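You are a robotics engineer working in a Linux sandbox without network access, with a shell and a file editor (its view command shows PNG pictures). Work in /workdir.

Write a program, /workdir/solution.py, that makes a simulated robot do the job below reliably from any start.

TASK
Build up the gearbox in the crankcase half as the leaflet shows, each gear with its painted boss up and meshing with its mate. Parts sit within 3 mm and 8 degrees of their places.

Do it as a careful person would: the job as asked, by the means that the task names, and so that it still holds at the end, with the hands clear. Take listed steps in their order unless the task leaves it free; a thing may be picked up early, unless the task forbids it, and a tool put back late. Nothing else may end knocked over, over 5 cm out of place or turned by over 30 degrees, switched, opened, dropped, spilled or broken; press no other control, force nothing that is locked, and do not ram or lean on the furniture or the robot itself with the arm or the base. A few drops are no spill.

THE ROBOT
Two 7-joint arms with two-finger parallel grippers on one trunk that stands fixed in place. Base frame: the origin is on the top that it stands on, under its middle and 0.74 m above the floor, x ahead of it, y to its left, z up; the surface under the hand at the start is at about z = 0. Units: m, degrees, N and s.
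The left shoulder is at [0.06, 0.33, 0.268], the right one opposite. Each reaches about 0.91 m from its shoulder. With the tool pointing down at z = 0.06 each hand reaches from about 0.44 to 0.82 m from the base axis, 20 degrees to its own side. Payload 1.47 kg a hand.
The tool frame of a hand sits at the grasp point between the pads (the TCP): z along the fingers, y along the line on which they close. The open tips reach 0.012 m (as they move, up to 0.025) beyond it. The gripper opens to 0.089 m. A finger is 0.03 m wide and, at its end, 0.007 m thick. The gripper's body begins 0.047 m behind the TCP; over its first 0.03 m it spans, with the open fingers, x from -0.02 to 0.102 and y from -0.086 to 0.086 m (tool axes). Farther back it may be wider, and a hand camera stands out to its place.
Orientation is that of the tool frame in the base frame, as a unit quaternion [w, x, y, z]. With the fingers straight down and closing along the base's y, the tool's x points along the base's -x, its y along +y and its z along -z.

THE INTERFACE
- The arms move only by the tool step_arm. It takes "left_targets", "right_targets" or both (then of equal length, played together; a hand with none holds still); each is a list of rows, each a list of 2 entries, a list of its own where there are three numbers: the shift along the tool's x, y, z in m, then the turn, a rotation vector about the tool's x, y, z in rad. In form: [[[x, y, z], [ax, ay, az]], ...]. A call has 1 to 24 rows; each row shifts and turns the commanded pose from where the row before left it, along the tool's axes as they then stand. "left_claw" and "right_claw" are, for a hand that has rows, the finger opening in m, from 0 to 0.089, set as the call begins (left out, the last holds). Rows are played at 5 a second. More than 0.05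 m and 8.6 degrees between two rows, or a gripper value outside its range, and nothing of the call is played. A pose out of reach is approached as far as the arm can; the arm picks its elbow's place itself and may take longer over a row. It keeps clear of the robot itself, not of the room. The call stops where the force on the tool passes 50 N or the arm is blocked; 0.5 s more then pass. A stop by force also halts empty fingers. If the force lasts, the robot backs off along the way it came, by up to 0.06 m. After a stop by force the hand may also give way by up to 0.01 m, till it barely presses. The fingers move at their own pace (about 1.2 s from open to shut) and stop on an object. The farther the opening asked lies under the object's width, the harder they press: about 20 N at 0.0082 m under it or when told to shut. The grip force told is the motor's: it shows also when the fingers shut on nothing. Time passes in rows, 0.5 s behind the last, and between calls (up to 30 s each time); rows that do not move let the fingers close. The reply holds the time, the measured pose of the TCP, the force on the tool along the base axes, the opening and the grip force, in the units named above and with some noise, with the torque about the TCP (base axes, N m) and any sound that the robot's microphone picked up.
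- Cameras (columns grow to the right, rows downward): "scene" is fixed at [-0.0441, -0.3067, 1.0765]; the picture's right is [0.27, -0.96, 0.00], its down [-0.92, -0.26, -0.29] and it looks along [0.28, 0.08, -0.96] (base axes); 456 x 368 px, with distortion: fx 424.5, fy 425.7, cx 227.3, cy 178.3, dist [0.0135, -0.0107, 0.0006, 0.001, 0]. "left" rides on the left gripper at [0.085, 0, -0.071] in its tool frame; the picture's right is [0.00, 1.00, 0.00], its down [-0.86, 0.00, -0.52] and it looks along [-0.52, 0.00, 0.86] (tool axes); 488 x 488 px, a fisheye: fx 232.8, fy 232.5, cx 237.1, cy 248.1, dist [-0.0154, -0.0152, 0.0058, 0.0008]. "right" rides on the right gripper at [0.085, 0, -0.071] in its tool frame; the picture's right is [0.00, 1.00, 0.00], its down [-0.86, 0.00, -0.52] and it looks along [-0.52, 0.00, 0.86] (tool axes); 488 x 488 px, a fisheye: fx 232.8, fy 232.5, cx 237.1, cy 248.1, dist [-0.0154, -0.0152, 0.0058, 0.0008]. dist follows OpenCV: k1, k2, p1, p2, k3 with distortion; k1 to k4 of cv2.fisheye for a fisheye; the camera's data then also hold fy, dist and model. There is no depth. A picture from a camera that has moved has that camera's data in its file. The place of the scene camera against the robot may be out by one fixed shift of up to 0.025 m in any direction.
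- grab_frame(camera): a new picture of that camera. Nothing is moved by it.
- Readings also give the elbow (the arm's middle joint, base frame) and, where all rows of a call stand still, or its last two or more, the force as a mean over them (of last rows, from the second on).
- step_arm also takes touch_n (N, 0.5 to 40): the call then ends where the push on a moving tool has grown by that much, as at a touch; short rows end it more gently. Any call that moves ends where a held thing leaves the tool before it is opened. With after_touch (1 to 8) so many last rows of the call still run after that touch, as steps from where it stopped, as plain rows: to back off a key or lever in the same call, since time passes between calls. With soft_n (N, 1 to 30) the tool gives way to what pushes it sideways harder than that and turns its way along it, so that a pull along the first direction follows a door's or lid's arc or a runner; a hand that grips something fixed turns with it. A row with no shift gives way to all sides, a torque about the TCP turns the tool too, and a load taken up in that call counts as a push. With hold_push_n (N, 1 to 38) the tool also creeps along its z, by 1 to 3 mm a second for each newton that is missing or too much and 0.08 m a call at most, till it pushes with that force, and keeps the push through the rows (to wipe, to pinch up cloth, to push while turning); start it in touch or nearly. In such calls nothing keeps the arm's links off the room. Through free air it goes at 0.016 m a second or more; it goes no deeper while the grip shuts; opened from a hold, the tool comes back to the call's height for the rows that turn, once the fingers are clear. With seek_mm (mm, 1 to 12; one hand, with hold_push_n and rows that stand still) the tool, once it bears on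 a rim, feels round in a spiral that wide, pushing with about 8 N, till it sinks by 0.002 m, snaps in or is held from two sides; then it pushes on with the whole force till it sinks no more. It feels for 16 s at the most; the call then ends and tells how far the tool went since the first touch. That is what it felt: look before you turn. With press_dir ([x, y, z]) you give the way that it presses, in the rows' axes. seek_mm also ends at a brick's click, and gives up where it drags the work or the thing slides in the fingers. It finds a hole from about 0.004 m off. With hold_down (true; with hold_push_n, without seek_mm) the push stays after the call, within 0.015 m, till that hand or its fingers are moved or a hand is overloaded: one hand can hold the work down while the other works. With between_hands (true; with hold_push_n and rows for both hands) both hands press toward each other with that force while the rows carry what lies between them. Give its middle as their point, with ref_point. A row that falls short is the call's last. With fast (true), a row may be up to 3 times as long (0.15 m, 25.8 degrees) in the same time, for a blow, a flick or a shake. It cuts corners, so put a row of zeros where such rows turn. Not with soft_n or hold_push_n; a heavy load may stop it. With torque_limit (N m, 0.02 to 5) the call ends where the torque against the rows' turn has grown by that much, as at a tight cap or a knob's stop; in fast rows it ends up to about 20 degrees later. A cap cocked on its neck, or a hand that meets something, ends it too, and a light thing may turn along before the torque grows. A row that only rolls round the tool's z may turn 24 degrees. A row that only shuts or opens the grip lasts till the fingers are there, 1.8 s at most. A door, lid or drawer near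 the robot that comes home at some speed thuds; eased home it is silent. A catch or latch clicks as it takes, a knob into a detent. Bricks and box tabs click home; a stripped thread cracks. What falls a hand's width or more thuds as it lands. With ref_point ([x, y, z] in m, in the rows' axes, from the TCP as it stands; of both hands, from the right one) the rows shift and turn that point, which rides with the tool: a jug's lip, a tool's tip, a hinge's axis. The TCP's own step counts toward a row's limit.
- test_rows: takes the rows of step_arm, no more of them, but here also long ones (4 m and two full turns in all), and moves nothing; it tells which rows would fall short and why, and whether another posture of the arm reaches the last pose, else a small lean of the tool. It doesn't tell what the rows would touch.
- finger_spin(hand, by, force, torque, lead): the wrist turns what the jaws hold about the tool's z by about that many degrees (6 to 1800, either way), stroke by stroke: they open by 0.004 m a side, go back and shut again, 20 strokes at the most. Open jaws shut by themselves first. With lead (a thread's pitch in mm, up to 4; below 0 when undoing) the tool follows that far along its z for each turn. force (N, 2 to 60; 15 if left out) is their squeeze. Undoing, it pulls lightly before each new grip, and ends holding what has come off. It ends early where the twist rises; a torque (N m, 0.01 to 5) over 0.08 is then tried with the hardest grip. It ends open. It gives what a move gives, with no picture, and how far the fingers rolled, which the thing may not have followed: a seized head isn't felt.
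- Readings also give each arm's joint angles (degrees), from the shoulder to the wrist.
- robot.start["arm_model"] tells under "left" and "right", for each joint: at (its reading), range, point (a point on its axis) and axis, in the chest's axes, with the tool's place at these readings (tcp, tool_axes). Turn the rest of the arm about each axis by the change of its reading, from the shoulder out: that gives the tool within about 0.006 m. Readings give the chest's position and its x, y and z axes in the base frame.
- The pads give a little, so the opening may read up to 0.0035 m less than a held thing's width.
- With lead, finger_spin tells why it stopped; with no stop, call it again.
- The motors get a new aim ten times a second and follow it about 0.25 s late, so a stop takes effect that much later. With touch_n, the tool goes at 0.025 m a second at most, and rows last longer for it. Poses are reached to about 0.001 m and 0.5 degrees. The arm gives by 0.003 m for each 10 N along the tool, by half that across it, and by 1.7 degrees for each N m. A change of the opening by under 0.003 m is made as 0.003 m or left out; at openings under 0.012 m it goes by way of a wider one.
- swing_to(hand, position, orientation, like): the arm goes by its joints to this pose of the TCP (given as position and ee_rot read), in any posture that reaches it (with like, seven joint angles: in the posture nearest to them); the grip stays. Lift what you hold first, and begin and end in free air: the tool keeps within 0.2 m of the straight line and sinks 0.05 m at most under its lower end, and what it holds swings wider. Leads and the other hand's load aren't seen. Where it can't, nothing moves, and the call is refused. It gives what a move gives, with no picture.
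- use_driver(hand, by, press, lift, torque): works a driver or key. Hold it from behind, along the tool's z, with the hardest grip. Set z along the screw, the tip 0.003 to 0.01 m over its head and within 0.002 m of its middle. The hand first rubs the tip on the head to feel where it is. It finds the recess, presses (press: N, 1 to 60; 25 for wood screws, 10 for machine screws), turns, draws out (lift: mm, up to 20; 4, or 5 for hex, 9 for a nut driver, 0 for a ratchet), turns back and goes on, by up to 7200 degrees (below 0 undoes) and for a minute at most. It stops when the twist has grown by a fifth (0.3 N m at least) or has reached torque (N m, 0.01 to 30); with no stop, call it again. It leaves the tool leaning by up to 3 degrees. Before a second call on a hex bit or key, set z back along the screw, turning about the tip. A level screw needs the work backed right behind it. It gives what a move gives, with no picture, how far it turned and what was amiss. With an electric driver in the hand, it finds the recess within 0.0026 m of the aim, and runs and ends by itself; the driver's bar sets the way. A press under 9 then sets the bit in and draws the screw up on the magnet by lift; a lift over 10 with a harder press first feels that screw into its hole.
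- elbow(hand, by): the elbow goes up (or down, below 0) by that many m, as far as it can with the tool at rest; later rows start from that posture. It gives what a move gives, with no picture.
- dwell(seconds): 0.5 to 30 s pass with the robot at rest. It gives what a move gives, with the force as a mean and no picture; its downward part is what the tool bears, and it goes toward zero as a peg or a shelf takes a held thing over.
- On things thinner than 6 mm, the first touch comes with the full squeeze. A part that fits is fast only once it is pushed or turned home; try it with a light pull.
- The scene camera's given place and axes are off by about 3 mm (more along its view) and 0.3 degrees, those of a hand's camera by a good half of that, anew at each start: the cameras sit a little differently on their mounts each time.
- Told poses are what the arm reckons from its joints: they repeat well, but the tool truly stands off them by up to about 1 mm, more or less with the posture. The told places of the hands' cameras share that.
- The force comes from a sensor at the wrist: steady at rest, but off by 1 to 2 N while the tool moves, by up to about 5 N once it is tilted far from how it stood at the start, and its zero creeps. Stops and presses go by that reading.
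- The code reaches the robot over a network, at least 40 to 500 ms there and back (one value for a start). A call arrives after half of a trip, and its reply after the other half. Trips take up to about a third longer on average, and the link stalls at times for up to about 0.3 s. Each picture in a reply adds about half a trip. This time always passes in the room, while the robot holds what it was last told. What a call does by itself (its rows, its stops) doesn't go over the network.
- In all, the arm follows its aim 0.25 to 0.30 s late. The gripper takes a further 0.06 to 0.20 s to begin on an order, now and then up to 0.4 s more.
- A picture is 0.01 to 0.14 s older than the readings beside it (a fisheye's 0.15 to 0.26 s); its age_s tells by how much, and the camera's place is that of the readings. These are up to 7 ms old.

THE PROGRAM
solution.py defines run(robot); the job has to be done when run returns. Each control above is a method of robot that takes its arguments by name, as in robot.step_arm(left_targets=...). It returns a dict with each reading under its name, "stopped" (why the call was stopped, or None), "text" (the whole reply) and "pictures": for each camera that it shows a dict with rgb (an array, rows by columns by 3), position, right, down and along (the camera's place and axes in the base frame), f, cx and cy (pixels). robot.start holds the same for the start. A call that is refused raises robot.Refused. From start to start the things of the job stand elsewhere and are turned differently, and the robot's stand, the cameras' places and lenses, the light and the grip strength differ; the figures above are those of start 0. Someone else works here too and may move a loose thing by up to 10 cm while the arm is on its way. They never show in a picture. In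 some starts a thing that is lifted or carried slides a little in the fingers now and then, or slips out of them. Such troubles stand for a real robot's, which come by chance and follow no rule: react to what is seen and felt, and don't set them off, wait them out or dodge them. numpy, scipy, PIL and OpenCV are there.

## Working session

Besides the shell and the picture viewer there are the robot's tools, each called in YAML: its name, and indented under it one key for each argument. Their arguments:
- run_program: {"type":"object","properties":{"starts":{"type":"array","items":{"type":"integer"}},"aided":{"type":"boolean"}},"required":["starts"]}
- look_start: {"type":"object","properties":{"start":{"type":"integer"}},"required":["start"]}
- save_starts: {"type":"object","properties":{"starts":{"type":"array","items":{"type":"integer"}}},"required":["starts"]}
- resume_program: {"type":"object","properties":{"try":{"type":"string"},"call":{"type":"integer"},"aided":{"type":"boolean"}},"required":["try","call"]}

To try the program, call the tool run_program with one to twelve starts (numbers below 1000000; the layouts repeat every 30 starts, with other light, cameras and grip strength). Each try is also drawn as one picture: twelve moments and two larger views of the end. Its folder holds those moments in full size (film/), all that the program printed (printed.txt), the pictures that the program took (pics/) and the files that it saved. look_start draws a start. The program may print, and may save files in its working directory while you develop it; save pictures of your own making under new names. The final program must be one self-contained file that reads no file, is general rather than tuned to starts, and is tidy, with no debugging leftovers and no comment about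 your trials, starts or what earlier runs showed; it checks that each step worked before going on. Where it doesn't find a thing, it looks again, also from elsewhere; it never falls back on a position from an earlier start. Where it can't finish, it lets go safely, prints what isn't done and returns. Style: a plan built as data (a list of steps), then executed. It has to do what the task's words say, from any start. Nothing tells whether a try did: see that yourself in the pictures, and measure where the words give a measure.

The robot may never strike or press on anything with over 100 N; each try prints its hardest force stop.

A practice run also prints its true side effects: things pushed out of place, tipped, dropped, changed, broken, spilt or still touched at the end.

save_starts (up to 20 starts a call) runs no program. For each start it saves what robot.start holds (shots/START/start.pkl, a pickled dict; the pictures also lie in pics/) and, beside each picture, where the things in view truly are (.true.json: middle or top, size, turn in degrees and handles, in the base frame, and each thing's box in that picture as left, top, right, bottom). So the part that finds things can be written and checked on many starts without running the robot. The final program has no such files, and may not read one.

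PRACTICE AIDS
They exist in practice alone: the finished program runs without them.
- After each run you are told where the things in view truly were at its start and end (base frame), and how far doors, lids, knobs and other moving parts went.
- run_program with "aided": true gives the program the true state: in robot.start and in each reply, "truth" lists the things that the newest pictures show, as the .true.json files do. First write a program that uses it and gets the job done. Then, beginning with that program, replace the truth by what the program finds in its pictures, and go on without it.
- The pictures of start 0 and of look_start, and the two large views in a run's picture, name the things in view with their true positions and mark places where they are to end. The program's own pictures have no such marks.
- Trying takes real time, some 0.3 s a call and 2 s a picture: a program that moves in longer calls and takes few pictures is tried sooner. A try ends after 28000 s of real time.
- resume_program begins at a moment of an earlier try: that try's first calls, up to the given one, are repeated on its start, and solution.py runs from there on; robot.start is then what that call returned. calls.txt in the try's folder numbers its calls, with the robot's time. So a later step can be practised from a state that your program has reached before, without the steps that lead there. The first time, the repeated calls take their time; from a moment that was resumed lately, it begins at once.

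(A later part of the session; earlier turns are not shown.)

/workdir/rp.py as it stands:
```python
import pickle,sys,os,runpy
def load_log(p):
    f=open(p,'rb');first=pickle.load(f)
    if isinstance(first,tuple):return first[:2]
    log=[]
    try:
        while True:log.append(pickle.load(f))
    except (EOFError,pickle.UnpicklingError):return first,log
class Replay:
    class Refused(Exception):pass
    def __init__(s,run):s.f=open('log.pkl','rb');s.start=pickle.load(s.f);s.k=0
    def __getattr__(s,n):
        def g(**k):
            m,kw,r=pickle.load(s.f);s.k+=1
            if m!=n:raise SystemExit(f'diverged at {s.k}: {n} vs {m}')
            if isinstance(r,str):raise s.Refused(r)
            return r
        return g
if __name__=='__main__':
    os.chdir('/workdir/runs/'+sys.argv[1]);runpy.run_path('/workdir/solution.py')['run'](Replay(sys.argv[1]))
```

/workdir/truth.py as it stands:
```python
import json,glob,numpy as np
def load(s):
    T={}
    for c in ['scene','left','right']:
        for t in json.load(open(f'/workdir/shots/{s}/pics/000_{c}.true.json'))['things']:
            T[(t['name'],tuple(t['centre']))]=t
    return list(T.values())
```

```bash
cd /workdir && cat src/00_head.py src/05_hand.py src/40_arm.py
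```

```text
"""Builds up the gearbox in the crankcase half, step by step as the leaflet shows.

Lengths are in mm and angles in degrees; places are in the robot's base frame unless said otherwise.
"""
import copy
import itertools
from collections import Counter
from contextlib import suppress
from dataclasses import dataclass, field, replace
from functools import cache, cached_property, partial, reduce

import cv2
import numpy as np
from scipy import ndimage
from scipy.spatial.transform import Rotation

EAST, NORTH, UP = np.eye(3)


class Setback(Exception):
    """A step went wrong in a way that another attempt may mend. The blame counts against the grip that was tried."""

    def __init__(self, reason, blame=1.0):
        super().__init__(reason)
        self.blame = blame


# ---------------------------------------------------------------- geometry

def vec(*values):
    return np.array(values, float)


def norm(v):
    return np.sqrt(np.einsum("...i,...i", v, v))


def unit(v):
    return v / (norm(v)[..., None] + 1e-12)


def wrap(angle):
    return (angle + 180) % 360 - 180


def azimuth(v):
    return np.degrees(np.arctan2(v[1], v[0]))


def heading(angle):
    return np.stack([np.cos(np.radians(angle)), np.sin(np.radians(angle)), 0 * angle], -1)


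def between(a, b):
    return np.degrees(np.arccos(np.clip(a @ b, -1, 1)))


def turn(axis, angle=1.0):
    """The rotation about an axis by an angle, which the axis' length multiplies."""
    return Rotation.from_rotvec(np.radians(angle) * axis).as_matrix()


def turn_of(rotation):
    return Rotation.from_matrix(rotation).as_rotvec(degrees=True)


def swing(a, b):
    """The least rotation that takes one direction into another."""
    across = np.cross(a, b)
    if norm(across) < 1e-9:
        across = np.cross(a, EAST if abs(a[0]) < 0.9 else NORTH)
    return turn(unit(across), between(a, b))


def box_distance(points, low, high):
    beyond = np.maximum(low - points, points - high)
    return norm(np.maximum(beyond, 0)) + np.minimum(reduce(np.maximum, np.moveaxis(beyond, -1, 0)), 0)


def outline_distance(points, outline):
    """How far points lie outside an outline that runs clockwise, seen from above."""
    flat, sides = points[..., None, :2] - outline, np.roll(outline, -1, 0) - outline
    share = np.clip((flat * sides).sum(-1) / (sides ** 2).sum(-1), 0, 1)
    across = flat - share[..., None] * sides
    nearest = norm(across).argmin(-1)[..., None]
    outward = across[..., 1] * sides[:, 0] - across[..., 0] * sides[:, 1]
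    return np.take_along_axis(norm(across) * np.sign(outward), nearest, -1)[..., 0]


def corners_of(low, high):
    return np.array(list(itertools.product(*zip(low, high))))


@dataclass(eq=False)
class Pose:
    """A frame: its origin and its axes as columns."""
    at: np.ndarray
    axes: np.ndarray = field(default_factory=lambda: np.eye(3))

    @property
    def axis(self):
        return self.axes[:, 2]

    def __call__(self, points):
        return points @ self.axes.T + self.at

    def __mul__(self, other):
        return Pose(self(other.at), self.axes @ other.axes)

    def local(self, points):
        return (points - self.at) @ self.axes

    def inverse(self):
        return Pose(-self.at @ self.axes, self.axes.T)

    def shifted(self, by):
        return Pose(self.at + by, self.axes)

    def turned(self, rotation, about):
        return Pose(about + rotation @ (self.at - about), rotation @ self.axes)

    def along(self, height):
        return self.at + height * self.axis


def upright_tool(at, camera_side):
    """The tool pointing down, with its camera standing out toward an azimuth."""
    return Pose(np.asarray(at, float), turn(UP, camera_side) @ np.diag([1.0, -1.0, -1.0]))


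def lean_and_side(axes):
    """Splits a tool's orientation into its lean (a rotation vector) and its camera's azimuth."""
    lean = swing(-UP, axes[:, 2])
    return turn_of(lean), azimuth(lean.T @ axes[:, 0])




# ---------------------------------------------------------------- the gripper's shape

WIDE_OPEN = 89.0
CAMERA_BOXES = 2
WRIST = 247.0
WRIST_BOX = vec(-45, -45, -WRIST - 50), vec(45, 45, -230)


def tip_reach(opening):
    """How far the finger tips stand beyond the TCP: they swing on links."""
    return np.sqrt(55 ** 2 - (opening / 2 - 9) ** 2) - 29.7


def hand_boxes(opening):
    """The gripper as boxes in the tool's frame: the fingers first, the camera and its bracket last."""
    half, tip = opening / 2, tip_reach(opening)
    finger = [((-15, half, tip - 12), (15, half + 7.5, tip)),
              ((-15, half, tip - 45), (15, half + 13, tip - 12)),
              ((-9, half + 3, tip - 68), (9, half + 35, tip - 42)),
              ((-9, 20, -100), (9, max(64, half + 43), tip - 60))]
    boxes = [box for (x0, y0, z0), (x1, y1, z1) in finger
             for box in (((x0, y0, z0), (x1, y1, z1)), ((x0, -y1, z0), (x1, -y0, z1)))]
    boxes += [((-21, -52, -80), (30, 52, -47)),
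              ((-40, -52, -230), (40, 52, -80)),
              ((-60, -15, -127), (-30, 15, -78)),
              ((35, -12, -125), (90, 12, -90)),
              ((70, -14, -104), (108, 14, -62))]
    return np.array(boxes, float)


@cache
def hand_points(opening):
    """Points all over the gripper and the wrist, closer together on the fingers."""
    points = []
    for low, high in [*hand_boxes(opening), WRIST_BOX]:
        pitch = 5 if high[2] > -30 else 10 if high[2] > -200 else 30
        lines = [np.linspace(a, b, int(np.ceil((b - a) / pitch)) + 1) for a, b in zip(low, high)]
        grid = np.stack(np.meshgrid(*lines), -1).reshape(-1, 3)
        points.append(grid[box_distance(grid, low, high) > -0.1])
    return np.concatenate(points)


# ---------------------------------------------------------------- arms

STILL = [[0, 0, 0], [0, 0, 0]]
CRUISE = 240


def straight(start, goal, stride=40.0):
    """Poses along a straight line."""
    rotation = turn_of(goal.axes @ start.axes.T)
    count = int(np.ceil(max(norm(goal.at - start.at) / stride, norm(rotation) / 8, 1)))
    return [Pose(start.at + t * (goal.at - start.at), turn(rotation, t) @ start.axes)
            for t in np.arange(1, count + 1) / count]


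def at_height(pose, height):
    return pose.shifted((height - pose.at[2]) * UP)


class Arm:
    """One arm with its gripper and its camera. While it holds a part, it knows of that carry."""

    def __init__(self, robot, side):
        self.robot, self.side = robot, side
        self.sign = 1 if side == "left" else -1
        self.reading = robot.start
        self.shoulder = 1000 * (np.array(robot.start["chest position"]) + robot.start["arm_model"][side]["point"][0])
        self.rest = upright_tool(self.shoulder + (230, self.sign * 200, 62), self.sign * 40)
        self.mount, self.white = np.zeros(9), np.ones(3)
        self.other = self.carry = None

    def read(self, name):
        return np.array(self.reading[f"{self.side}_{name}"], float)

    @property
    def tool(self):
        w, x, y, z = self.read("ee_rot")
        return Pose(1000 * self.read("position"), Rotation.from_quat([x, y, z, w]).as_matrix())

    @property
    def gap(self):
        return 1000 * float(self.read("finger_gap"))

    def pinches(self, width):
        return self.read("finger_force") > 5 and abs(self.gap - width) < 2.5

    def wrist(self, tool):
        """Where the wrist stands from the shoulder, seen from above."""
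        return (tool.along(-WRIST) - self.shoulder) * (1, 1, 0)

    def twist(self, tool):
        """How far the camera stands from the side that faces away from the shoulder: about the last joint's angle."""
        return wrap(lean_and_side(tool.axes)[1] - azimuth(self.wrist(tool)))

    def apart(self, tool):
        """How far the wrist, the camera and the fingers stay from the other arm's shoulder, seen from above."""
        spots = np.array([tool.along(-WRIST), tool(CAMERA_IN_TOOL), tool.at])
        return (norm((spots - self.other.shoulder)[:, :2]) - (60, 25, 65)).min()

    def strain(self, tool):
        """A cost for a pose that grows toward the ends of the arm's reach."""
        reach, lean, apart = norm(self.wrist(tool)), between(tool.axis, -UP), self.apart(tool)
        if not 172 < reach < 705 or lean > 100 or apart < 115:
            return np.inf
        return (self.twist(tool) / 130) ** 4 + (lean / 60) ** 2 + ((reach - 430) / 240) ** 6 + (135 / apart) ** 6

    def sweep(self, start, goal, twist=None):
        """Poses at one height that take the wrist round the shoulder, and keep the last joint in its range."""
        (lean, side), (goal_lean, _) = lean_and_side(start.axes), lean_and_side(goal.axes)
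        near, far = self.wrist(start), self.wrist(goal)
        pan, tilt = wrap(azimuth(far) - azimuth(near)), norm(goal_lean - lean)
        roll = self.twist(goal) - (self.twist(start) if twist is None else twist) + pan
        far = turn(UP, -pan) @ far
        length = np.hypot(norm(far - near), np.radians(pan) * max(norm(near), norm(far))) + np.radians(tilt) * WRIST
        count = int(np.ceil(max(length / 42, (abs(roll) + tilt) / 8, 1)))
        poses = []
        for t in np.arange(1, count + 1) / count:
            axes = turn(lean + t * (goal_lean - lean)) @ upright_tool(near, side + t * roll).axes
            wrist = self.shoulder + turn(UP, t * pan) @ (near + t * (far - near))
            poses.append(at_height(Pose(wrist + WRIST * axes[:, 2], axes), goal.at[2]))
        return poses

    def sweep_on(self, start, goal):
        """A sweep that begins with the last joint as it now stands."""
        twist, joint = self.twist(start), self.sign * self.read("joint angles")[6]
        return self.sweep(start, goal, twist + 360 * round((joint - twist) / 360))

    def rows(self, poses):
        steps = [a.inverse() * b for a, b in zip([self.tool] + poses, poses)]
        return [[(step.at / 1000).tolist(), np.radians(turn_of(step.axes)).tolist()] for step in steps]

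    def reaches(self, poses):
        """Whether the arm would follow a path, from its present posture."""
        try:
            rows = self.rows(poses[::-len(poses) // 24][::-1])
            return f"{self.side} hand would fall short" not in self.robot.test_rows(**{f"{self.side}_targets": rows})
        except self.robot.Refused:
            return False

    def can_visit(self, *stops):
        """Whether the arm would get to some poses in turn, going up, across and down to each."""
        path = [self.tool]
        for stop in stops:
            ends = [at_height(end, max(CRUISE, min(path[-1].at[2], stop.at[2]))) for end in (path[-1], stop)]
            across = (self.sweep if len(path) > 1 else self.sweep_on)(*ends)
            path += [ends[0], *across[::-len(across) * len(stops) // 18][::-1], stop]
        return self.reaches(path[1:])

    def order(self, control, **arguments):
        """Works one of the robot's controls, and tells why it was stopped, if it was."""
        try:
            self.reading = self.other.reading = control(**arguments)
        except self.robot.Refused as refusal:
            raise Setback(f"the {self.side} arm refused: {refusal}") from refusal
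        return self.reading["stopped"]

    def play(self, rows, opening=None, **options):
        if opening is not None:
            options[f"{self.side}_claw"] = float(np.clip(opening, 0, WIDE_OPEN)) / 1000
        for first in range(0, len(rows), 24):
            if stopped := self.order(self.robot.step_arm, **{f"{self.side}_targets": rows[first:first + 24]}, **options):
                return stopped
        return None

    def move(self, goal, stride=40.0, **options):
        return self.play(self.rows(straight(self.tool, goal, stride)), **options)

    def set_fingers(self, opening):
        self.play([STILL] * 3, opening)

    def press(self, force, poses=(), **options):
        """Pushes straight down, standing still or going through some poses."""
        rows = self.rows(list(poses)) or [STILL] * 6
        return self.play(rows, hold_push_n=force, press_dir=(-UP @ self.tool.axes).tolist(), **options)

    def raise_elbow(self):
        """Lifts the elbow: sagged to one side, it drives the shoulder's joints to their ends."""
        self.order(self.robot.elbow, hand=self.side, by=0.3)

    def unwind(self):
        """Goes by the joints to the rest pose, in an easy posture, setting out from any height that allows it."""
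        x, y, z, w = Rotation.from_matrix(self.rest.axes).as_quat().tolist()
        for height in 380, 310, 250:
            self.move(at_height(self.tool, height))
            with suppress(Setback):
                return self.order(self.robot.swing_to, hand=self.side, orientation=[w, x, y, z],
                                  position=(at_height(self.rest, 380).at / 1000).tolist(),
                                  like=[40 * self.sign, -25, 0, 135, 0, 55, 0])
        raise Setback(f"the {self.side} arm finds no way back")

    def view_of(self, reply):
        return View(reply["pictures"][self.side], self.tool, self.gap, self.mount.copy(), self.white)

    def look(self):
        return self.view_of(self.robot.grab_frame(camera=self.side))
```

```bash
cd /workdir && for r in runs/028_start*; do echo "$r: $(grep -E '\] seat ' $r/trace.txt | sed -E 's/.*rise ([-0-9]+) sc ([0-9.]+).*share ([0-9.]+) ?(.*)/\1,\2,\4/' | sed -E 's/true d//; s/  */ /g' | tail -5 | tr '\n' '|')"; done; grep -h ASIDE runs/028_start*/trace.txt | cut -c1-150
```

```text
runs/028_start10: 0,0.54,[-0.1 -0.7 0.1] t0|0,0.59,[-0.4 -0.5 0.2] t0|0,0.57,|1,0.58,|-1,0.75,[-0.1 -0.1 -0. ] t0|
runs/028_start12: -2,0.55,|1,0.49,|0,0.50,|0,0.57,|-1,0.75,[-0.1 0. -0. ] t0|
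runs/028_start16: -2,0.48,|-2,0.48,|-1,0.57,|23,0.55,[ 0.7 1.2 -0. ] t0|0,0.74,[ 0.7 1.2 -0. ] t0|
runs/028_start19: -1,0.54,|0,0.48,|0,0.56,|24,0.55,[ 0.4 -0.4 -0. ] t0|-1,0.69,[ 0.4 -0.4 -0. ] t0|
runs/028_start20: -3,0.53,|-1,0.49,|0,0.57,[-0.5 0.7 -0. ] t0|22,0.55,[-0.2 0.2 -0. ] t0|0,0.74,[-0.2 0.2 -0. ] t0|
runs/028_start23: -2,0.55,|0,0.45,|-1,0.56,|21,0.55,[ 0.2 0.8 -0. ] t0|-1,0.67,[ 0.2 0.8 -0. ] t0|
runs/028_start24: -1,0.62,[-0.1 -0.7 0.2] t0|-1,0.55,|-2,0.51,|23,0.56,[ 0.6 0.8 -0. ] t0|-2,0.68,[ 0.6 0.8 -0. ] t0|
runs/028_start25: -1,0.48,|-2,0.49,|0,0.59,[-0.1 0.3 -0. ] t0|22,0.54,[ 0.2 -0.1 -0. ] t0|1,0.70,[ 0.2 -0.1 -0. ] t0|
runs/028_start26: 1,0.55,|1,0.46,|0,0.60,|23,0.55,[-1.2 -0.1 -0. ] t0|-1,0.63,[-1.2 -0.1 -0. ] t0|
runs/028_start27: -1,0.55,|-2,0.48,|0,0.56,|22,0.55,[ 0.2 0.3 -0. ] t0|1,0.73,[ 0.2 0.3 -0. ] t0|
runs/028_start28: 0,0.60,[0.1 1.3 0.2] t0|-1,0.54,[-0.9 0.2 0. ] t0|-2,0.46,[-149.3 -196.1 0. ] t0|-1,0.55,[-149.3 -196.1 0. ] t0|-1,0.76,[0. 0.4 0. ] t0|
runs/028_start5: 0,0.67,[-0.4 -0.2 0.2] t0|-1,0.54,|-2,0.51,|24,0.56,[-0.2 1.1 -0. ] t0|0,0.72,[-0.2 1.1 -0. ] t0|
==   [401] carry t855 kick start spindle ASIDE [  5. 208.  12.] t0 left cost 6.8 grip w14,54.0,0,15.0,0 at [-46. 262.  56.] lean 0 tilt 0 twist -3>-2
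==   [327] carry t753 shift drum ASIDE [  4. 268.  12.] t0 left cost 6.3 grip w34,48.0,0,15.0,0 at [-31. 186.  58.] lean 0 tilt 0 twist 4>-4
==   [352] carry t687 shift drum ASIDE [  5. 193.  12.] t0 left cost 6.0 grip w34,48.0,0,15.0,0 at [-43. 247.  58.] lean 0 tilt 0 twist -4>4
==   [351] carry t651 kick start spindle ASIDE [  7. 313.  12.] t0 left cost 6.2 grip w14,54.0,0,15.0,0 at [-49. 250.  56.] lean 0 tilt 0 twist -4>0
==   [411] carry t754 shift drum ASIDE [  34. -166.   29.] t90 left cost 10.7 grip w12,14.1,265,3.0,0 at [145. 195.  17.] lean 21 tilt 90 twist -99>-4
==   [395] carry t728 dowel ASIDE [  80. -212.   12.] t0 right cost 10.2 grip w10,9.5,45,0.0,180 at [-127. -353.   21.] lean 53 tilt 8 twist -159>84
==   [380] carry t736 kick start spindle ASIDE [ -11. -212.   12.] t0 left cost 7.3 grip w14,54.0,0,15.0,0 at [-36. 202.  56.] lean 0 tilt 0 twist 1>0
```

```bash
cd /workdir && cat src/70_bench.py src/75_choice.py src/60_plan.py
```

```text
# ---------------------------------------------------------------- the bench: what is known of it, and moving over it

TALLEST_LOOSE = 120
LOOK_HEIGHT = 215
MOST_PROUD = 25
SEATED = 0.44


class Bench:
    """The room and the parts as far as they are known, and the arms that move among them."""

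    def __init__(self, robot):
        self.robot = robot
        self.arms = [Arm(robot, side) for side in ("left", "right")]
        self.arms[1].other, self.arms[0].other = self.arms
        self.parts = [Part(step.shape) for step in PLAN]
        self.body = robot_solids([arm.shoulder for arm in self.arms])
        self.room = self.body
        self.case = None
        self.firsts = {}
        self.doubted = set()

    def solids(self, *but, berth=0.0):
        """The room and the parts but some, with a berth round the loose ones."""
        return self.room + [part.solid.grown(berth) if berth and not part.seated else part.solid
                            for part in self.parts if part.pose and part not in but]

    def loose(self, shape=None):
        return [part for part in self.parts if part.pose and not part.seated and shape in (None, part.shape)]

    def route(self, arm, goal):
        """Poses that lead up, across as low as is safe, and down to a goal, with room for a load to have slid."""
        start, carry, points = arm.tool, arm.carry, hand_points(round(arm.gap + PLAY))
        if carry:
            load = carry.held(carry.part.shape.halo)
            points = np.concatenate([points, load, load - 15 * UP @ start.axes])
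        solids = [solid for solid in self.solids(carry and carry.part) if solid not in self.body]
        solids += [hand_solid(arm.other.tool, arm.other.gap)] if arm.other.carry else []
        floor = TALLEST_LOOSE + 12 if norm((goal.at - start.at)[:2]) > 45 else 0
        for top in np.median([start.at[2], goal.at[2], CRUISE]) + np.arange(0, 300, 15):
            ends = at_height(start, top), at_height(goal, top)
            across = [ends[0]] + arm.sweep_on(*ends)
            passed = [pose for a, b in zip(across, across[1:]) for pose in straight(a, b, 20)]
            if (min(pose(points)[:, 2].min() for pose in passed) > floor
                    and gaps_along(solids, points, passed, 14).min() >= 14):
                break
        return straight(start, ends[0]) + across[1:] + straight(ends[1], goal)

    def make_way(self, arm):
        """Gets an arm ready to move, and the other one out of its way unless it holds something."""
        other = arm.other
        if not other.carry and norm(other.tool.at - other.rest.at) > 30:
            other.play(other.rows(self.route(other, other.rest)))
        if abs(arm.read("joint angles")[2]) > 30 and between(arm.tool.axis, -UP) < 35:
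            arm.raise_elbow()

    def can_reach(self, carry):
        self.make_way(carry.arm)
        return carry.arm.can_visit(carry.pick, carry.place)

    def travel(self, arm, goal, opening=None, leeway=5):
        """Brings a hand to rest at a pose in free air, to within a leeway in mm and in degrees."""
        self.make_way(arm)
        for remedy in None, arm.raise_elbow, arm.unwind:
            if remedy:
                remedy()
            route = self.route(arm, goal)
            if arm.carry and not arm.reaches(route):
                continue
            stopped = arm.play(arm.rows(route) + [STILL] * 2, opening)
            if arm.carry:
                arm.carry.check()
            if stopped:
                raise Setback(f"the {arm.side} arm was stopped: {stopped}")
            if max(norm(arm.tool.at - goal.at), norm(turn_of(arm.tool.axes.T @ goal.axes))) < leeway:
                return
        raise Setback(f"the {arm.side} arm falls short")

    def stand(self, arm, at, side):
        """The nearest pose to an upright one that the arm takes with ease, clear of all things."""
        out = (at - arm.shoulder) * (1, 1, 0)
        at = at + unit(out) * (np.clip(norm(out), 215, 660) - norm(out))
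        tool = upright_tool(at, azimuth(out) + np.clip(wrap(side - azimuth(out)), -150, 150))
        while arm.apart(tool) < 140 and norm(tool.at - arm.shoulder) > 300:
            tool = tool.shifted(-10 * unit(out))
        while gaps_along(self.solids(), hand_points(round(arm.gap)), [tool], 22).min() < 22:
            tool = tool.shifted(0.03 * (self.case.at - tool.at) * (1, 1, 0) + 6 * UP)
        return tool

    def view_from(self, arm, at, side):
        self.travel(arm, self.stand(arm, at, side), leeway=70)
        return arm.look()

    def survey(self):
        """Finds the case, calibrates the hands' cameras on it, and finds the parts."""
        views = [arm.view_of(self.robot.start) for arm in self.arms]
        for side in (120, 60, 0):
            self.case, score = spot_case(views)
            self.room = self.body + fixed_solids(self.case)
            tours = [self.tour(arm) for arm in self.arms if score > 0.5]
            if tours and all(tours):
                break
            views = [self.view_from(arm, vec(300, arm.sign * 60, 330), -arm.sign * side) for arm in self.arms]
        else:
            raise Setback("the crankcase is nowhere to be seen")
        views = sum(tours, [])
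        hull = self.hull(views)
        self.room = self.body + fixed_solids(self.case)
        built = [solid for solid in self.room if not solid.plain]
        self.room += [large_thing(self.case, footprint) for footprint in hull.footprints()
                      if gaps_to(built, footprint.mean(0)[None, None] + 5 * UP).min() > 5]
        self.follow(self.locate(hull, views))

    def tour(self, arm):
        """A hand's views of the case and of its side of the bench; none if the case is not where it seemed."""
        views = [self.survey_view(arm, *stand) for stand in SURVEY[arm.side][:4]]
        arm.mount[6:8] = np.mean([view.tool(CAMERA_IN_TOOL) - view.told.at for view in views], 0)[:2]
        case, mount, agreement = fit_case(self.case, views, arm.mount, (2, 0.25), (8, 6, 5, 3, 2, 1.5, 1.5))
        TRACE("tour", arm.side, agreement, case.at)
        if agreement < 0.5:
            return []
        self.case, arm.mount = case, mount
        arm.white = arm.white * white_of(case, [replace(view, mount=mount) for view in views])
        views = [replace(view, mount=mount, white=arm.white) for view in views]
        views += [self.survey_view(arm, *stand) for stand in SURVEY[arm.side][4:]]
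        self.firsts[arm] = [replace(view) for view in views if view.tool.at[2] > 180]
        return views

    def survey_view(self, arm, x, y, z, side):
        return self.view_from(arm, self.case(vec(x, y, z)), side + azimuth(self.case.axes[:, 0]))

    def hull(self, views, area=WORK_AREA, levels=LEVELS):
        corners = self.case(corners_of(*area))
        return Hull(views, corners.min(0), corners.max(0), levels)

    def locate(self, hull, views, caution=0.0):
        over_case = Solid(self.case, vec(-90, -140, 0), vec(105, 135, 200), rim_distance)
        hull.leave_out([solid for solid in self.room if not solid.plain] + [over_case], 3)
        berths = [(shape, self.case * Pose(at, turn(UP, 90))) for shape, at in BERTHS]
        return locate(self.parts, [hull], views, self.room, berths, caution)

    def follow(self, leads):
        """Looks from all round at a few spots where a part that is still missing may have been seen."""
        spots = []
        for shape, spot in leads:
            if (any(part.shape is shape and not part.pose for part in self.parts) and len(spots) < 4
                    and all(norm(spot - other) > 80 for other in spots)):
                spots.append(spot)
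                self.search_round(spot)

    def search_round(self, spot):
        """Looks at a spot from all round for the parts that are sought."""
        arm = min(self.arms, key=lambda arm: abs(norm((spot - arm.shoulder)[:2]) - 400))
        sides = azimuth(spot - arm.shoulder) + vec(-130, -45, 45, 130) + CHANCE.uniform(-15, 15)
        views = [self.view_from(arm, vec(*spot[:2], LOOK_HEIGHT) + 20 * heading(side), side) for side in sides]
        self.review(views, spot)
        x, y, _ = self.case.local(spot)
        self.locate(self.hull(views, (vec(x - 200, y - 200, 0), vec(x + 200, y + 200, TALLEST_LOOSE))), views, 0.2)

    def search_changes(self):
        """Looks for the parts that are sought where the case and the bench no longer look as they did at first."""
        views, changes, sought = [], [], [part for part in self.parts if part.sought]
        for arm, firsts in self.firsts.items():
            for first in firsts:
                self.travel(arm, first.tool, first.gap, leeway=20)
                views.append(arm.look())
                changes.append(views[-1].against(first, CASE_FLOOR))
        over_case = [view for view in changes if norm((view.tool.at - self.case.at)[:2]) < 80]
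        hulls = [self.hull(over_case, CASE_AREA, range(CASE_FLOOR - 12, SHAFT_TOP, 6)),
                 self.hull(changes, levels=range(0, CASE_FLOOR + 1, 6))]
        seats = [(step.shape, step.home(self.case)) for step in PLAN]
        casting = [solid for solid in fixed_solids(self.case) if not solid.plain]
        locate(self.parts, hulls, changes, [solid.as_plain() for solid in self.room], seats, 0.2, casting)
        for part in sought:
            if part.pose and (sights := sights_of(part.shape, part.pose, views, self.solids(part))):
                part.expect(rate(sights, [part.pose])[0])

    def search_all(self):
        """Looks all over the bench for the parts that are sought, from other places each time."""
        views = [self.survey_view(arm, *(stand + CHANCE.uniform(-1, 1, 4) * (40, 40, 0, 40) + (0, 0, 20, 0)))
                 for arm in self.arms for stand in SURVEY[arm.side][3:]]
        self.follow(self.locate(self.hull(views), views, 0.2))

    def review(self, views, spot):
        """Tells whether the loose parts near a spot are where they were; those that are not count as lost."""
        gone = []
        for part in set(self.loose()) - self.doubted:
            if norm((part.middle - spot)[:2]) < 160:
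                sights = sights_of(part.shape, part.pose, views, self.solids(part))
                if any(sight.share > 0.6 for sight in sights):
                    _, score = jostle(sights, part.pose, (1.5, 1.5, 1, 1, 1, 1), 3)
                    TRACE("review", part, score)
                    if score < part.bar:
                        gone.append(part)
        for part in gone:
            part.refute()
        self.doubted.update(gone)
        return not gone

    def case_in(self, view, arm):
        """The case's pose as a view from close by shows it, which takes in the arm's own error there."""
        case, _, agreement = fit_case(self.case, [view], arm.mount, (0.01, 0.001), (2, 1.5, 1.5))
        return case if agreement > 0.1 and norm(case.at - self.case.at) < 3 else self.case

    def look_at_seat(self, step, part):
        """How far over its seat the pictures put a part, and how well they bear that out; in doubt from three sides."""
        wanted, solids = Part(step.shape, step.home(self.case)), self.solids(part)
        arm = min(self.arms, key=lambda arm: norm(arm.tool.at - wanted.middle))
        above, skin = vec(*wanted.middle[:2], wanted.solid.high[2] + 60), wanted.pose(step.shape.skin[:60])
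        sides = lean_and_side(arm.tool.axes)[1] + vec(0, 70, -70, 140, -140)
        stands = [self.stand(arm, above + 25 * heading(side), side) for side in sides]
        stands.sort(key=lambda tool: meets(solids, skin, tool(CAMERA_IN_TOOL) - skin).mean()
                    + between(tool.axes[:, 0], arm.tool.axes[:, 0]) / 500
                    + (not step.shape.round) * (tool.axes[:, 0] @ wanted.pose.axes[:, 0]) ** 2)
        rises, marks, shares = np.arange(-3, MOST_PROUD), [], []
        for tool in stands[:3]:
            self.travel(arm, tool)
            view = arm.look()
            home = step.home(self.case_in(view, arm))
            sight = Sight(step.shape, home, view, solids)
            poses = [home.shifted(vec(x, y, rise)) for rise in rises for x, y in itertools.product((-0.6, 0, 0.6), repeat=2)]
            marks.append(rate([sight], poses).reshape(len(rises), -1).max(1))
            shares.append(sight.share + 0.01)
            scores = np.average(marks, 0, shares)
            TRACE("seat", view, step, part, rises, marks[-1], sight.share)
            if scores.max() > SEATED + 0.06 and rises[scores.argmax()] < 4:
                break
        return rises[scores.argmax()], scores.max()

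    def free_places(self, part, axes):
        """A few poses on the board, far from all else, in which a part can rest about in an attitude."""
        x0, x1, y0, y1, top = WOODEN_BLOCKS[0]
        spots = self.case(np.stack(np.meshgrid(np.arange(x0 + 50, x1 - 49, 15), np.arange(y0 + 50, y1 - 49, 15),
                                               [top + 4.0]), -1).reshape(-1, 3))
        room = gaps_to([solid for solid in self.solids() if solid.high[2] > top + 1], spots[:, None], 70).min(1)
        merit = room - 0.1 * norm(spots - self.case.at) - 0.05 * norm(spots - part.middle)
        places = []
        for _ in range(3):
            spot = spots[merit.argmax()]
            merit[norm(spots - spot) < 120] = -np.inf
            places.append(rested(part.shape, Pose(spot - axes[:, 2] * (1, 1, 0) * part.shape.height / 2, axes), self.room, top))
        return places


# ---------------------------------------------------------------- choosing the next carry

class Choice:
    """The ways to bring a part nearer to its seat, as things lie now. Each gives the carries under a bound of cost."""

    def __init__(self, bench, home):
        self.bench, self.home = bench, home
        self.takes = cache(self.takes)

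    def best(self, parts):
        """The first carry in reach, by the plainest way."""
        ways = [(way, bound) for bound in (AWKWARD, TOO_AWKWARD) for way in (self.onward, self.aside, self.relayed)]
        for way, bound in ways + [(self.fetched, 1.5 * TOO_AWKWARD), (self.cleared, TOO_AWKWARD)]:
            if carry := self.first_in_reach([carry for part in parts for carry in way(part, bound)]):
                return carry
        return None

    def first_in_reach(self, carries):
        return next(filter(self.bench.can_reach, by_cost(carries)[:12]), None)

    def takes(self, part, *but, berth=2.0):
        """The plain ways to take a part. There are none while another one lies over it."""
        bench = self.bench
        room = headroom(part, [other for other in bench.loose() if other not in (part, *but)])
        if room < -1:
            return []
        takes = takings(part, part.pose, grips_of(part.shape), bench.arms, bench.solids(part, *but, berth=berth))
        return [replace(take, cost=take.cost + GRAZING * (room < 3.5)) for take in takes]

    def neighbours(self, part):
        return [other for other in self.bench.loose() if other is not part and norm(other.middle - part.middle) < 120]

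    def direct(self, part, bound, *but):
        """Straight to the seat."""
        return aimed(self.takes(part, *but), [self.home], self.bench.solids(part, *but), bound)

    def put_by(self, part, takes, attitudes, bound):
        """To a free place, in the first of some attitudes that will do."""
        for axes in attitudes if takes else ():
            if found := aimed(takes, self.bench.free_places(part, axes), self.bench.solids(part), bound):
                return found
        return []

    def shifted(self, part, bound):
        return self.put_by(part, self.takes(part), [np.eye(3), part.pose.axes], bound)

    def onward(self, part, bound):
        """Straight to the seat; or a neighbour that is in the way goes to a free place first, if that pays."""
        found = self.direct(part, bound)
        worth = min([bound] + [carry.cost - DETOUR for carry in found])
        for other in self.neighbours(part) if worth > 0 else ():
            for after in self.direct(part, worth, other)[:1]:
                found += [replace(carry, cost=after.cost + DETOUR + carry.cost / 2) for carry in self.shifted(other, bound)]
        return found

    def aside(self, part, bound):
        """Upright to a free place, for a better grip."""
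        return self.put_by(part, self.takes(part), [np.eye(3)], bound)

    def relayed(self, part, bound):
        """Out to the other hand, which turns it over."""
        found = []
        for arm in self.bench.arms if part.pose.axis[2] < 0.6 and not part.shape.reversible else ():
            takes = [take for take in self.takes(part) if take.arm is arm]
            for give in aimed(takes, HANDOVERS[arm.side], self.bench.solids(part), bound)[:10]:
                if takers := self.takers(give, give.place, give.target, 2):
                    found.append(replace(give, cost=give.cost + by_cost(takers)[0].cost))
        return found

    def takers(self, give, tool, pose, count=None):
        solids = self.bench.solids(give.part) + [hand_solid(tool, give.grip.opening)]
        return takings(give.part, pose, grips_of(give.part.shape)[:count], [give.arm.other], solids)

    def taken_over(self, give):
        """The other hand's carry for a part that is held out to it: to the seat, or else aside."""
        part, takes = give.part, self.takers(give, give.arm.tool, give.pose)
        return (self.first_in_reach(aimed(takes, [self.home], self.bench.solids(part), TOO_AWKWARD))
                or self.first_in_reach(self.put_by(part, takes, [np.eye(3)], TOO_AWKWARD)))

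    def fetched(self, part, bound):
        """Out into the open, by any grip that finds room: set down flat if that allows it, else as the part lies."""
        bench, solids = self.bench, self.bench.solids(part)
        takes = self.takes(part, berth=0) + takings(part, part.pose, improvised_grips(part, solids), bench.arms, solids)
        height = WOODEN_BLOCKS[0][-1] + 6 - part.shape.lowest(part.pose.axes)
        as_it_lies = [at_height(Pose(place.at, part.pose.axes), height) for place in bench.free_places(part, part.pose.axes)]
        return self.put_by(part, takes, [np.eye(3), part.pose.axes], bound) or aimed(takes, as_it_lies, solids, bound)

    def cleared(self, part, bound):
        """Any neighbour to a free place."""
        return [carry for other in self.neighbours(part) for carry in self.shifted(other, bound)]


# ---------------------------------------------------------------- the plan

@dataclass(frozen=True, eq=False)
class Step:
    """One part to fit: where its foot ends in the case's frame, and the height at which it enters its seat.

    Some parts go over a shaft. Each is pushed home with a force, in N: in the fingers, or by tamping it afterwards.
    """
    page: int
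    name: str
    shape: Shape
    seat: np.ndarray
    foot: float
    mouth: float
    push: float
    shaft: Shape = None
    tamped: bool = False

    def home(self, case):
        return case * Pose(vec(*self.seat[:2], self.foot), turn(UP, 90))

    def handed_in(self, case):
        """Where the fingers let go of the part."""
        return at_height(self.home(case), self.mouth if self.tamped else self.foot)


SHAFT_TOP = 141
PLAN = [
    Step(2, "main shaft's bearing", BEARING, MAIN_SEAT, 50, 56, 18, tamped=True),
    Step(2, "lay shaft's bearing", BEARING, LAY_SEAT, 50, 56, 18, tamped=True),
    Step(3, "main shaft", MAIN_SHAFT, MAIN_SEAT, 38, 61, 8),
    Step(3, "lay shaft", LAY_SHAFT, LAY_SEAT, 38, 61, 8),
    Step(4, "white lay gear", gear(34, GREY), LAY_SEAT, 63, SHAFT_TOP, 4, LAY_SHAFT),
    Step(5, "red main gear", gear(17, RED), MAIN_SEAT, 79, SHAFT_TOP, 4, MAIN_SHAFT),
    Step(5, "red lay gear", gear(31, RED), LAY_SEAT, 79, SHAFT_TOP, 4, LAY_SHAFT),
    Step(6, "yellow main gear", gear(20, YELLOW), MAIN_SEAT, 95, SHAFT_TOP, 4, MAIN_SHAFT),
    Step(6, "yellow lay gear", gear(28, YELLOW), LAY_SEAT, 95, SHAFT_TOP, 4, LAY_SHAFT),
    Step(7, "blue main gear", gear(26, BLUE), MAIN_SEAT, 111, SHAFT_TOP, 4, MAIN_SHAFT),
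    Step(7, "blue lay gear", gear(22, BLUE), LAY_SEAT, 111, SHAFT_TOP, 4, LAY_SHAFT),
    Step(8, "main shaft's thrust washer", WASHER, MAIN_SEAT, 127, SHAFT_TOP, 2, MAIN_SHAFT),
    Step(8, "lay shaft's thrust washer", WASHER, LAY_SEAT, 127, SHAFT_TOP, 2, LAY_SHAFT),
    Step(9, "shift drum", DRUM, DRUM_BOSS, 38, 56, 8),
    Step(9, "kick start spindle", SPINDLE, KICK_BOSS, 38, 56, 8),
    Step(10, "far dowel", DOWEL, FAR_LUG, 50, 58, 7),
    Step(10, "near dowel", DOWEL, NEAR_LUG, 50, 58, 7),
    Step(10, "oil strainer", STRAINER, SLOT, 36, 50, 7),
]

# Where the board's holders can take a part's foot, in the case's frame.
BERTHS = [(shape, vec(x, y, z)) for shape, x, ys, z in [
    (MAIN_SHAFT, 92, (188, 238), 13), (LAY_SHAFT, 92, (188, 238), 13), (WASHER, -71, (193, 253), 20),
    (STRAINER, -126, (-227,), 12), (DOWEL, -126, (-302, -352), 12)] for y in ys]

# Where each hand looks from, in the case's frame: the TCP and its camera's side. The first four show the case.
SURVEY = {"left": [(-20, -10, 190, -100), (-20, -10, 150, -10), (-10, 15, 190, -10), (-20, -10, 190, 70),
                   (-140, 130, 220, 20), (-60, 300, 220, -100), (60, 200, 220, -90), (75, 300, 220, 0), (20, 320, 220, 90)],
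          "right": [(10, -25, 190, 170), (-20, -30, 190, 100), (-20, -30, 150, 10), (-20, -30, 190, -70),
                    (-140, -150, 220, 0), (-50, -280, 220, 100), (60, -290, 220, 0), (0, -310, 220, -90)]}
WORK_AREA = vec(-330, -480, 0), vec(290, 480, 124)
CASE_AREA = vec(-124, -176, 20), vec(140, 172, 168)

# Where a hand holds a part out to the other one, with the part's top toward the taker.
HANDOVERS = {side: [Pose(vec(320, y, 235), turn(EAST, sign * slant)) for y in (0, -120, 120) for slant in (90, 68, 45)]
             for side, sign in (("left", 1), ("right", -1))}
```

```bash
cd /workdir && for s in 16 19 26; do grep -E '\] seat |carry' runs/028_start$s/trace.txt | tail -9 | cut -c1-150; echo; done; cat dv.py | head -120
```

```text
==   [478] carry t928 dowel seat right cost 3.3 grip w10,12.0,0,15.0,0 at [  98. -205.   22.] lean 0 tilt 0 twist 25>1
  [498] seat rise -1 sc 0.54 at0 0.54 share 0.72 
==   [499] carry t968 dowel seat right cost 4.0 grip w10,12.0,0,15.0,0 at [-130. -163.   22.] lean 0 tilt 0 twist 2>-71
  [519] seat rise -2 sc 0.48 at0 0.48 share 0.72 
  [521] seat rise -2 sc 0.48 at0 0.48 share 0.72 
  [523] seat rise -1 sc 0.57 at0 0.57 share 0.72 
==   [525] carry t1014 oil strainer seat right cost 2.3 grip w44,25.0,0,15.0,0 at [-126. -227.   29.] lean 0 tilt 0 twist -16>-47
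  [548] seat rise 23 sc 0.55 at0 0.37 share 0.56 true d[ 0.7  1.2 -0. ] t0
  [551] seat rise 0 sc 0.74 at0 0.74 share 0.66 true d[ 0.7  1.2 -0. ] t0

  [390] seat rise 0 sc 0.59 at0 0.59 share 0.95 true d[-0.5  0.   0.2] t0
==   [392] carry t808 dowel seat left cost 2.9 grip w10,12.0,0,15.0,0 at [ -84. -198.   22.] lean 0 tilt 0 twist 1>2
  [415] seat rise -1 sc 0.54 at0 0.54 share 0.72 
==   [417] carry t855 dowel seat right cost 3.6 grip w10,12.0,0,15.0,0 at [ -35. -361.   22.] lean 0 tilt 0 twist 3>-84
  [436] seat rise 0 sc 0.48 at0 0.48 share 0.72 
  [438] seat rise 0 sc 0.56 at0 0.56 share 0.72 
==   [440] carry t895 oil strainer seat right cost 1.6 grip w44,25.0,0,15.0,0 at [-127. -225.   29.] lean 0 tilt 0 twist -39>-56
  [460] seat rise 24 sc 0.55 at0 0.41 share 0.58 true d[ 0.4 -0.4 -0. ] t0
  [463] seat rise -1 sc 0.69 at0 0.69 share 0.66 true d[ 0.4 -0.4 -0. ] t0

  [403] seat rise 0 sc 0.61 at0 0.61 share 0.96 true d[-0.9 -0.2  0.2] t0
==   [406] carry t937 dowel seat right cost 3.0 grip w10,12.0,0,15.0,0 at [ -48. -276.   22.] lean 0 tilt 0 twist 3>0
  [426] seat rise 1 sc 0.55 at0 0.55 share 0.72 
==   [428] carry t982 dowel seat right cost 3.9 grip w10,12.0,0,15.0,0 at [ -85. -181.   22.] lean 0 tilt 0 twist -2>-51
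  [449] seat rise 1 sc 0.46 at0 0.46 share 0.72 
  [451] seat rise 0 sc 0.60 at0 0.60 share 0.72 
==   [452] carry t1026 oil strainer seat right cost 2.3 grip w44,25.0,0,15.0,0 at [-126. -227.   29.] lean 0 tilt 0 twist 16>-34
  [472] seat rise 23 sc 0.55 at0 0.48 share 0.56 true d[-1.2 -0.1 -0. ] t0
  [474] seat rise -1 sc 0.63 at0 0.63 share 0.66 true d[-1.2 -0.1 -0. ] t0

"dev helpers on top of the production sources"
import glob,pickle,sys,json,time
import numpy as np
np.set_printoptions(precision=2,suppress=True,linewidth=200)
_src=''.join(open(f).read()+'\n' for f in sorted(glob.glob('/workdir/src/*.py')))
open('/tmp/_all.py','w').write(_src)
LAST={}
def TRACE(tag,*a):LAST[tag]=a
exec(compile(_src,'/tmp/_all.py','exec'))
from cam import sheet
from rp import load_log
import truth as _t
def survey_data(s):
    f=sorted(glob.glob(f'/workdir/runs/01[0-3]_start{s}/survey.pkl'))[-1]
    d=pickle.load(open(f,'rb'));V=[]
    for e in d['log']:
        v=View(e['pic'],Pose(*e['tool']),e['gap'],np.zeros(9),np.ones(3));v.side=e['side'];v.tag=e['tag'];v.truth=e['truth'];V.append(v)
    return V,d['case']
def topview(v,x0,x1,y0,y1,z,px):
    X,Y=np.meshgrid(np.arange(x1,x0,-px),np.arange(y1,y0,-px),indexing='ij')
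    uv=v.project(np.stack([X,Y,0*X+z],-1)).astype(np.float32)
    return np.clip(cv2.remap(getattr(v,'rgb',v.smooth),uv[...,0],uv[...,1],cv2.INTER_CUBIC),0,255).astype(np.uint8)
_cal=pickle.load(open('/workdir/cal.pkl','rb'))
def _mounted(v,m,w=1):
    o=replace(v,mount=np.array(m),white=v.white*w)
    for k in('side','tag','truth','k'):
        if hasattr(v,k):setattr(o,k,getattr(v,k))
    return o
View.mounted=_mounted
View.rgb=property(lambda v:np.float32(v.picture['rgb'])[...,:3]/np.float32(v.white))
def survey(s):
    V,c=survey_data(s);out=[v.mounted(_cal[s][v.side][2]) for v in V]
    wb={side:white_of(Pose(c.astype(float)),[v for v in out if v.side==side and v.tag<3]) for side in('left','right')}
    return [v.mounted(v.mount,wb[v.side]) for v in out],Pose(c.astype(float))
def truths(V):
    T={}
    for v in V:
        tt=v.truth['things'] if isinstance(v.truth,dict) else v.truth
        for t in tt: T[t['name'],tuple(t['centre'])]=t
    return list(T.values())
def crop(v,at,half,size=240,up=None):
    "virtual pinhole view toward a point"
    d=unit(at-v.pose.at);r=unit(np.cross(d,UP if up is None else up));dn=np.cross(d,r)
    a=np.linspace(-half,half,size);P=at+a[None,:,None]*r+a[:,None,None]*dn
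    uv=v.project(P).astype(np.float32)
    im=np.clip(cv2.remap(getattr(v,'rgb',v.smooth),uv[...,0],uv[...,1],cv2.INTER_CUBIC),0,255).astype(np.uint8)
    def to(Q):
        q=Q-v.pose.at;q=v.pose.at+q*(norm(at-v.pose.at)/(q@d))[:,None]-at
        return np.stack([q@r,q@dn],1)/half*(size-1)/2+(size-1)/2
    return im,to
def dots(im,uv,col=(255,0,0)):
    for p in uv:
        if abs(p).max()<5000: cv2.circle(im,(int(p[0]*16),int(p[1]*16)),10,col,-1,cv2.LINE_AA,4)
    return im
def runsnaps(run):
    out=[]
    for f in sorted(glob.glob(f'/workdir/runs/{run}/snap*.pkl')):
        d=pickle.load(open(f,'rb'));out.append((f.split('/')[-1],d))
    return out
def old_views(run,mounts={'left':[2.01,-.21,.08,.251,-.041,-.156],'right':[-1.54,-.06,-.26,-.013,.203,-.066]}):
    out=[]
    for n,d in runsnaps(run):
        side=n.split('_')[2];st=d['state'];w,x,y,z=st[side+'_ee_rot']
        v=View(d['pic'],Pose(1000*np.array(st[side+'_position']),Rotation.from_quat([x,y,z,w]).as_matrix()),1000*st[side+'_finger_gap'])
        v=v.mounted(np.concatenate([mounts[side],(v.tool(CAMERA_IN_TOOL)-v.told.at)*[1,1,0]]));v.truth=d['truth'];v.side=side;out.append(v)
    return out
SH={'shaft bearing':BEARING,'main shaft':MAIN_SHAFT,'lay shaft':LAY_SHAFT,'thrust washer':WASHER,'shift drum':DRUM,'kick start spindle':SPINDLE,'oil strainer':STRAINER}
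SH.update({s.name.replace(' ',' marked ',1):s.shape for s in PLAN if 'gear' in s.name})
def runlog_old(run):
    out=[]
    for e in pickle.load(open(f'/workdir/runs/{run}/log.pkl','rb')):
        v=View(e['pic'],Pose(*e['tool']),e['gap']).mounted(e['mount']);v.tag=e['tag'];v.side=e['side'];v.truth=e.get('truth');out.append(v)
    return out
def true_pose(t):
    c=1000*np.array(t['centre'])
    return Pose(vec(c[0],c[1],1000*t['foot_top_z'][0]),turn(UP,t['yaw']))
def sideview(v,pose,h,half=20,px=.25):
    a=pose.axis;s=unit(np.cross(a,v.pose.at-pose.along(h/2)))
    Z,S=np.meshgrid(np.arange(-8,h+8,px),np.arange(-half,half,px));P=pose.at+Z[...,None]*a+S[...,None]*s
    uv=v.project(P).astype(np.float32);im=np.clip(cv2.remap(getattr(v,'rgb',v.smooth),uv[...,0],uv[...,1],cv2.INTER_CUBIC)*1.4,0,255).astype(np.uint8)
    for z in range(0,int(h)+6,5):
        c=int((z+8)/px);cv2.line(im,(c,0),(c,6),(0,255,0))
        if z%10==0:cv2.putText(im,str(z),(c-6,18),0,.35,(0,255,0))
    for r in range(-15,16,5):cv2.line(im,(0,int((r+half)/px)),(6,int((r+half)/px)),(0,255,0))
    return im
def overlay(s,p,half,size=370,gain=1.4):
    im,to=crop(s.view,p.along(s.shape.height/2),half,size);im=np.clip(im*gain,0,255).astype(np.uint8);f=s.facing(p)
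    dots(im,to(f(s.edges.points)),(0,255,0))
    mk=(s.view.tints(s.view.cells(s.view.project(f(s.spots))))*TINT_SUPPORT[s.tints]).sum(-1)
    for q,m,t,w in zip(to(f(s.spots)),mk,s.tints,s.shares):
        if m<.5 and w:cv2.circle(im,tuple(q.astype(int).tolist()),3,(255,0,255) if t==5 else (255,0,0) if t==0 else (255,255,0),1)
    cv2.putText(im,'%.2f %.2f'%(s.rate(p.at[None],p.axes[None])[0],s.share),(5,size-8),0,.6,(255,255,255));return im
NM={}
for _s in PLAN:NM[_s.shape]=_s.name.split("'s ")[-1].replace('far ','').replace('near ','')
BYNAME={n:s for s,n in NM.items()}
def ev_view(d):
    w,x,y,z=d['rot'];v=View(d['pic'],Pose(1000*np.array(d['pos']),Rotation.from_quat([x,y,z,w]).as_matrix()),1000*d['gap'],d['mount'],d['white'])
    v.truth=d['truth'];v.side=d['side'];return v
def evs(*runs):return [e for r in runs for e in pickle.load(open(f'/workdir/runs/{r}/events.pkl','rb'))]
def ev_true(e,near):
    key=e['name'].split();c=[t for t in (e['views'][-1]['truth'] or []) if all(k in t['name'] for k in key)]
    return min(c,key=lambda t:norm(1000*vec(*t['centre'])-near)) if c else None
_LOGS={}
def runlog(run):
    if run not in _LOGS:_LOGS[run]=load_log(f'/workdir/runs/{run}/log.pkl')
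    return _LOGS[run]
def run_views(run,a=0,upto=10**9,mounts=None):
    "the views of a run between two call numbers, with the final mounts"
    start,log=runlog(run);E=evs(run);M=mounts or E[-1]['mounts'];out=[];st=start
    for k,(n,kw,r) in enumerate(log[:upto]):
        if n=='grab_frame':
            if k+1<a:continue
            s=kw['camera']
            v=ev_view(dict(pic=r['pictures'][s],truth=r.get('truth'),pos=st[s+'_position'],rot=st[s+'_ee_rot'],gap=st[s+'_finger_gap'],mount=M[s][0],white=M[s][1],side=s));v.k=k+1;out.append(v)
        elif 'left_position' in r:st=r
    return out
class FakeRobot:
    class Refused(Exception):pass
    def __init__(s,start):s.start=start
    def test_rows(s,**k):return {}
```

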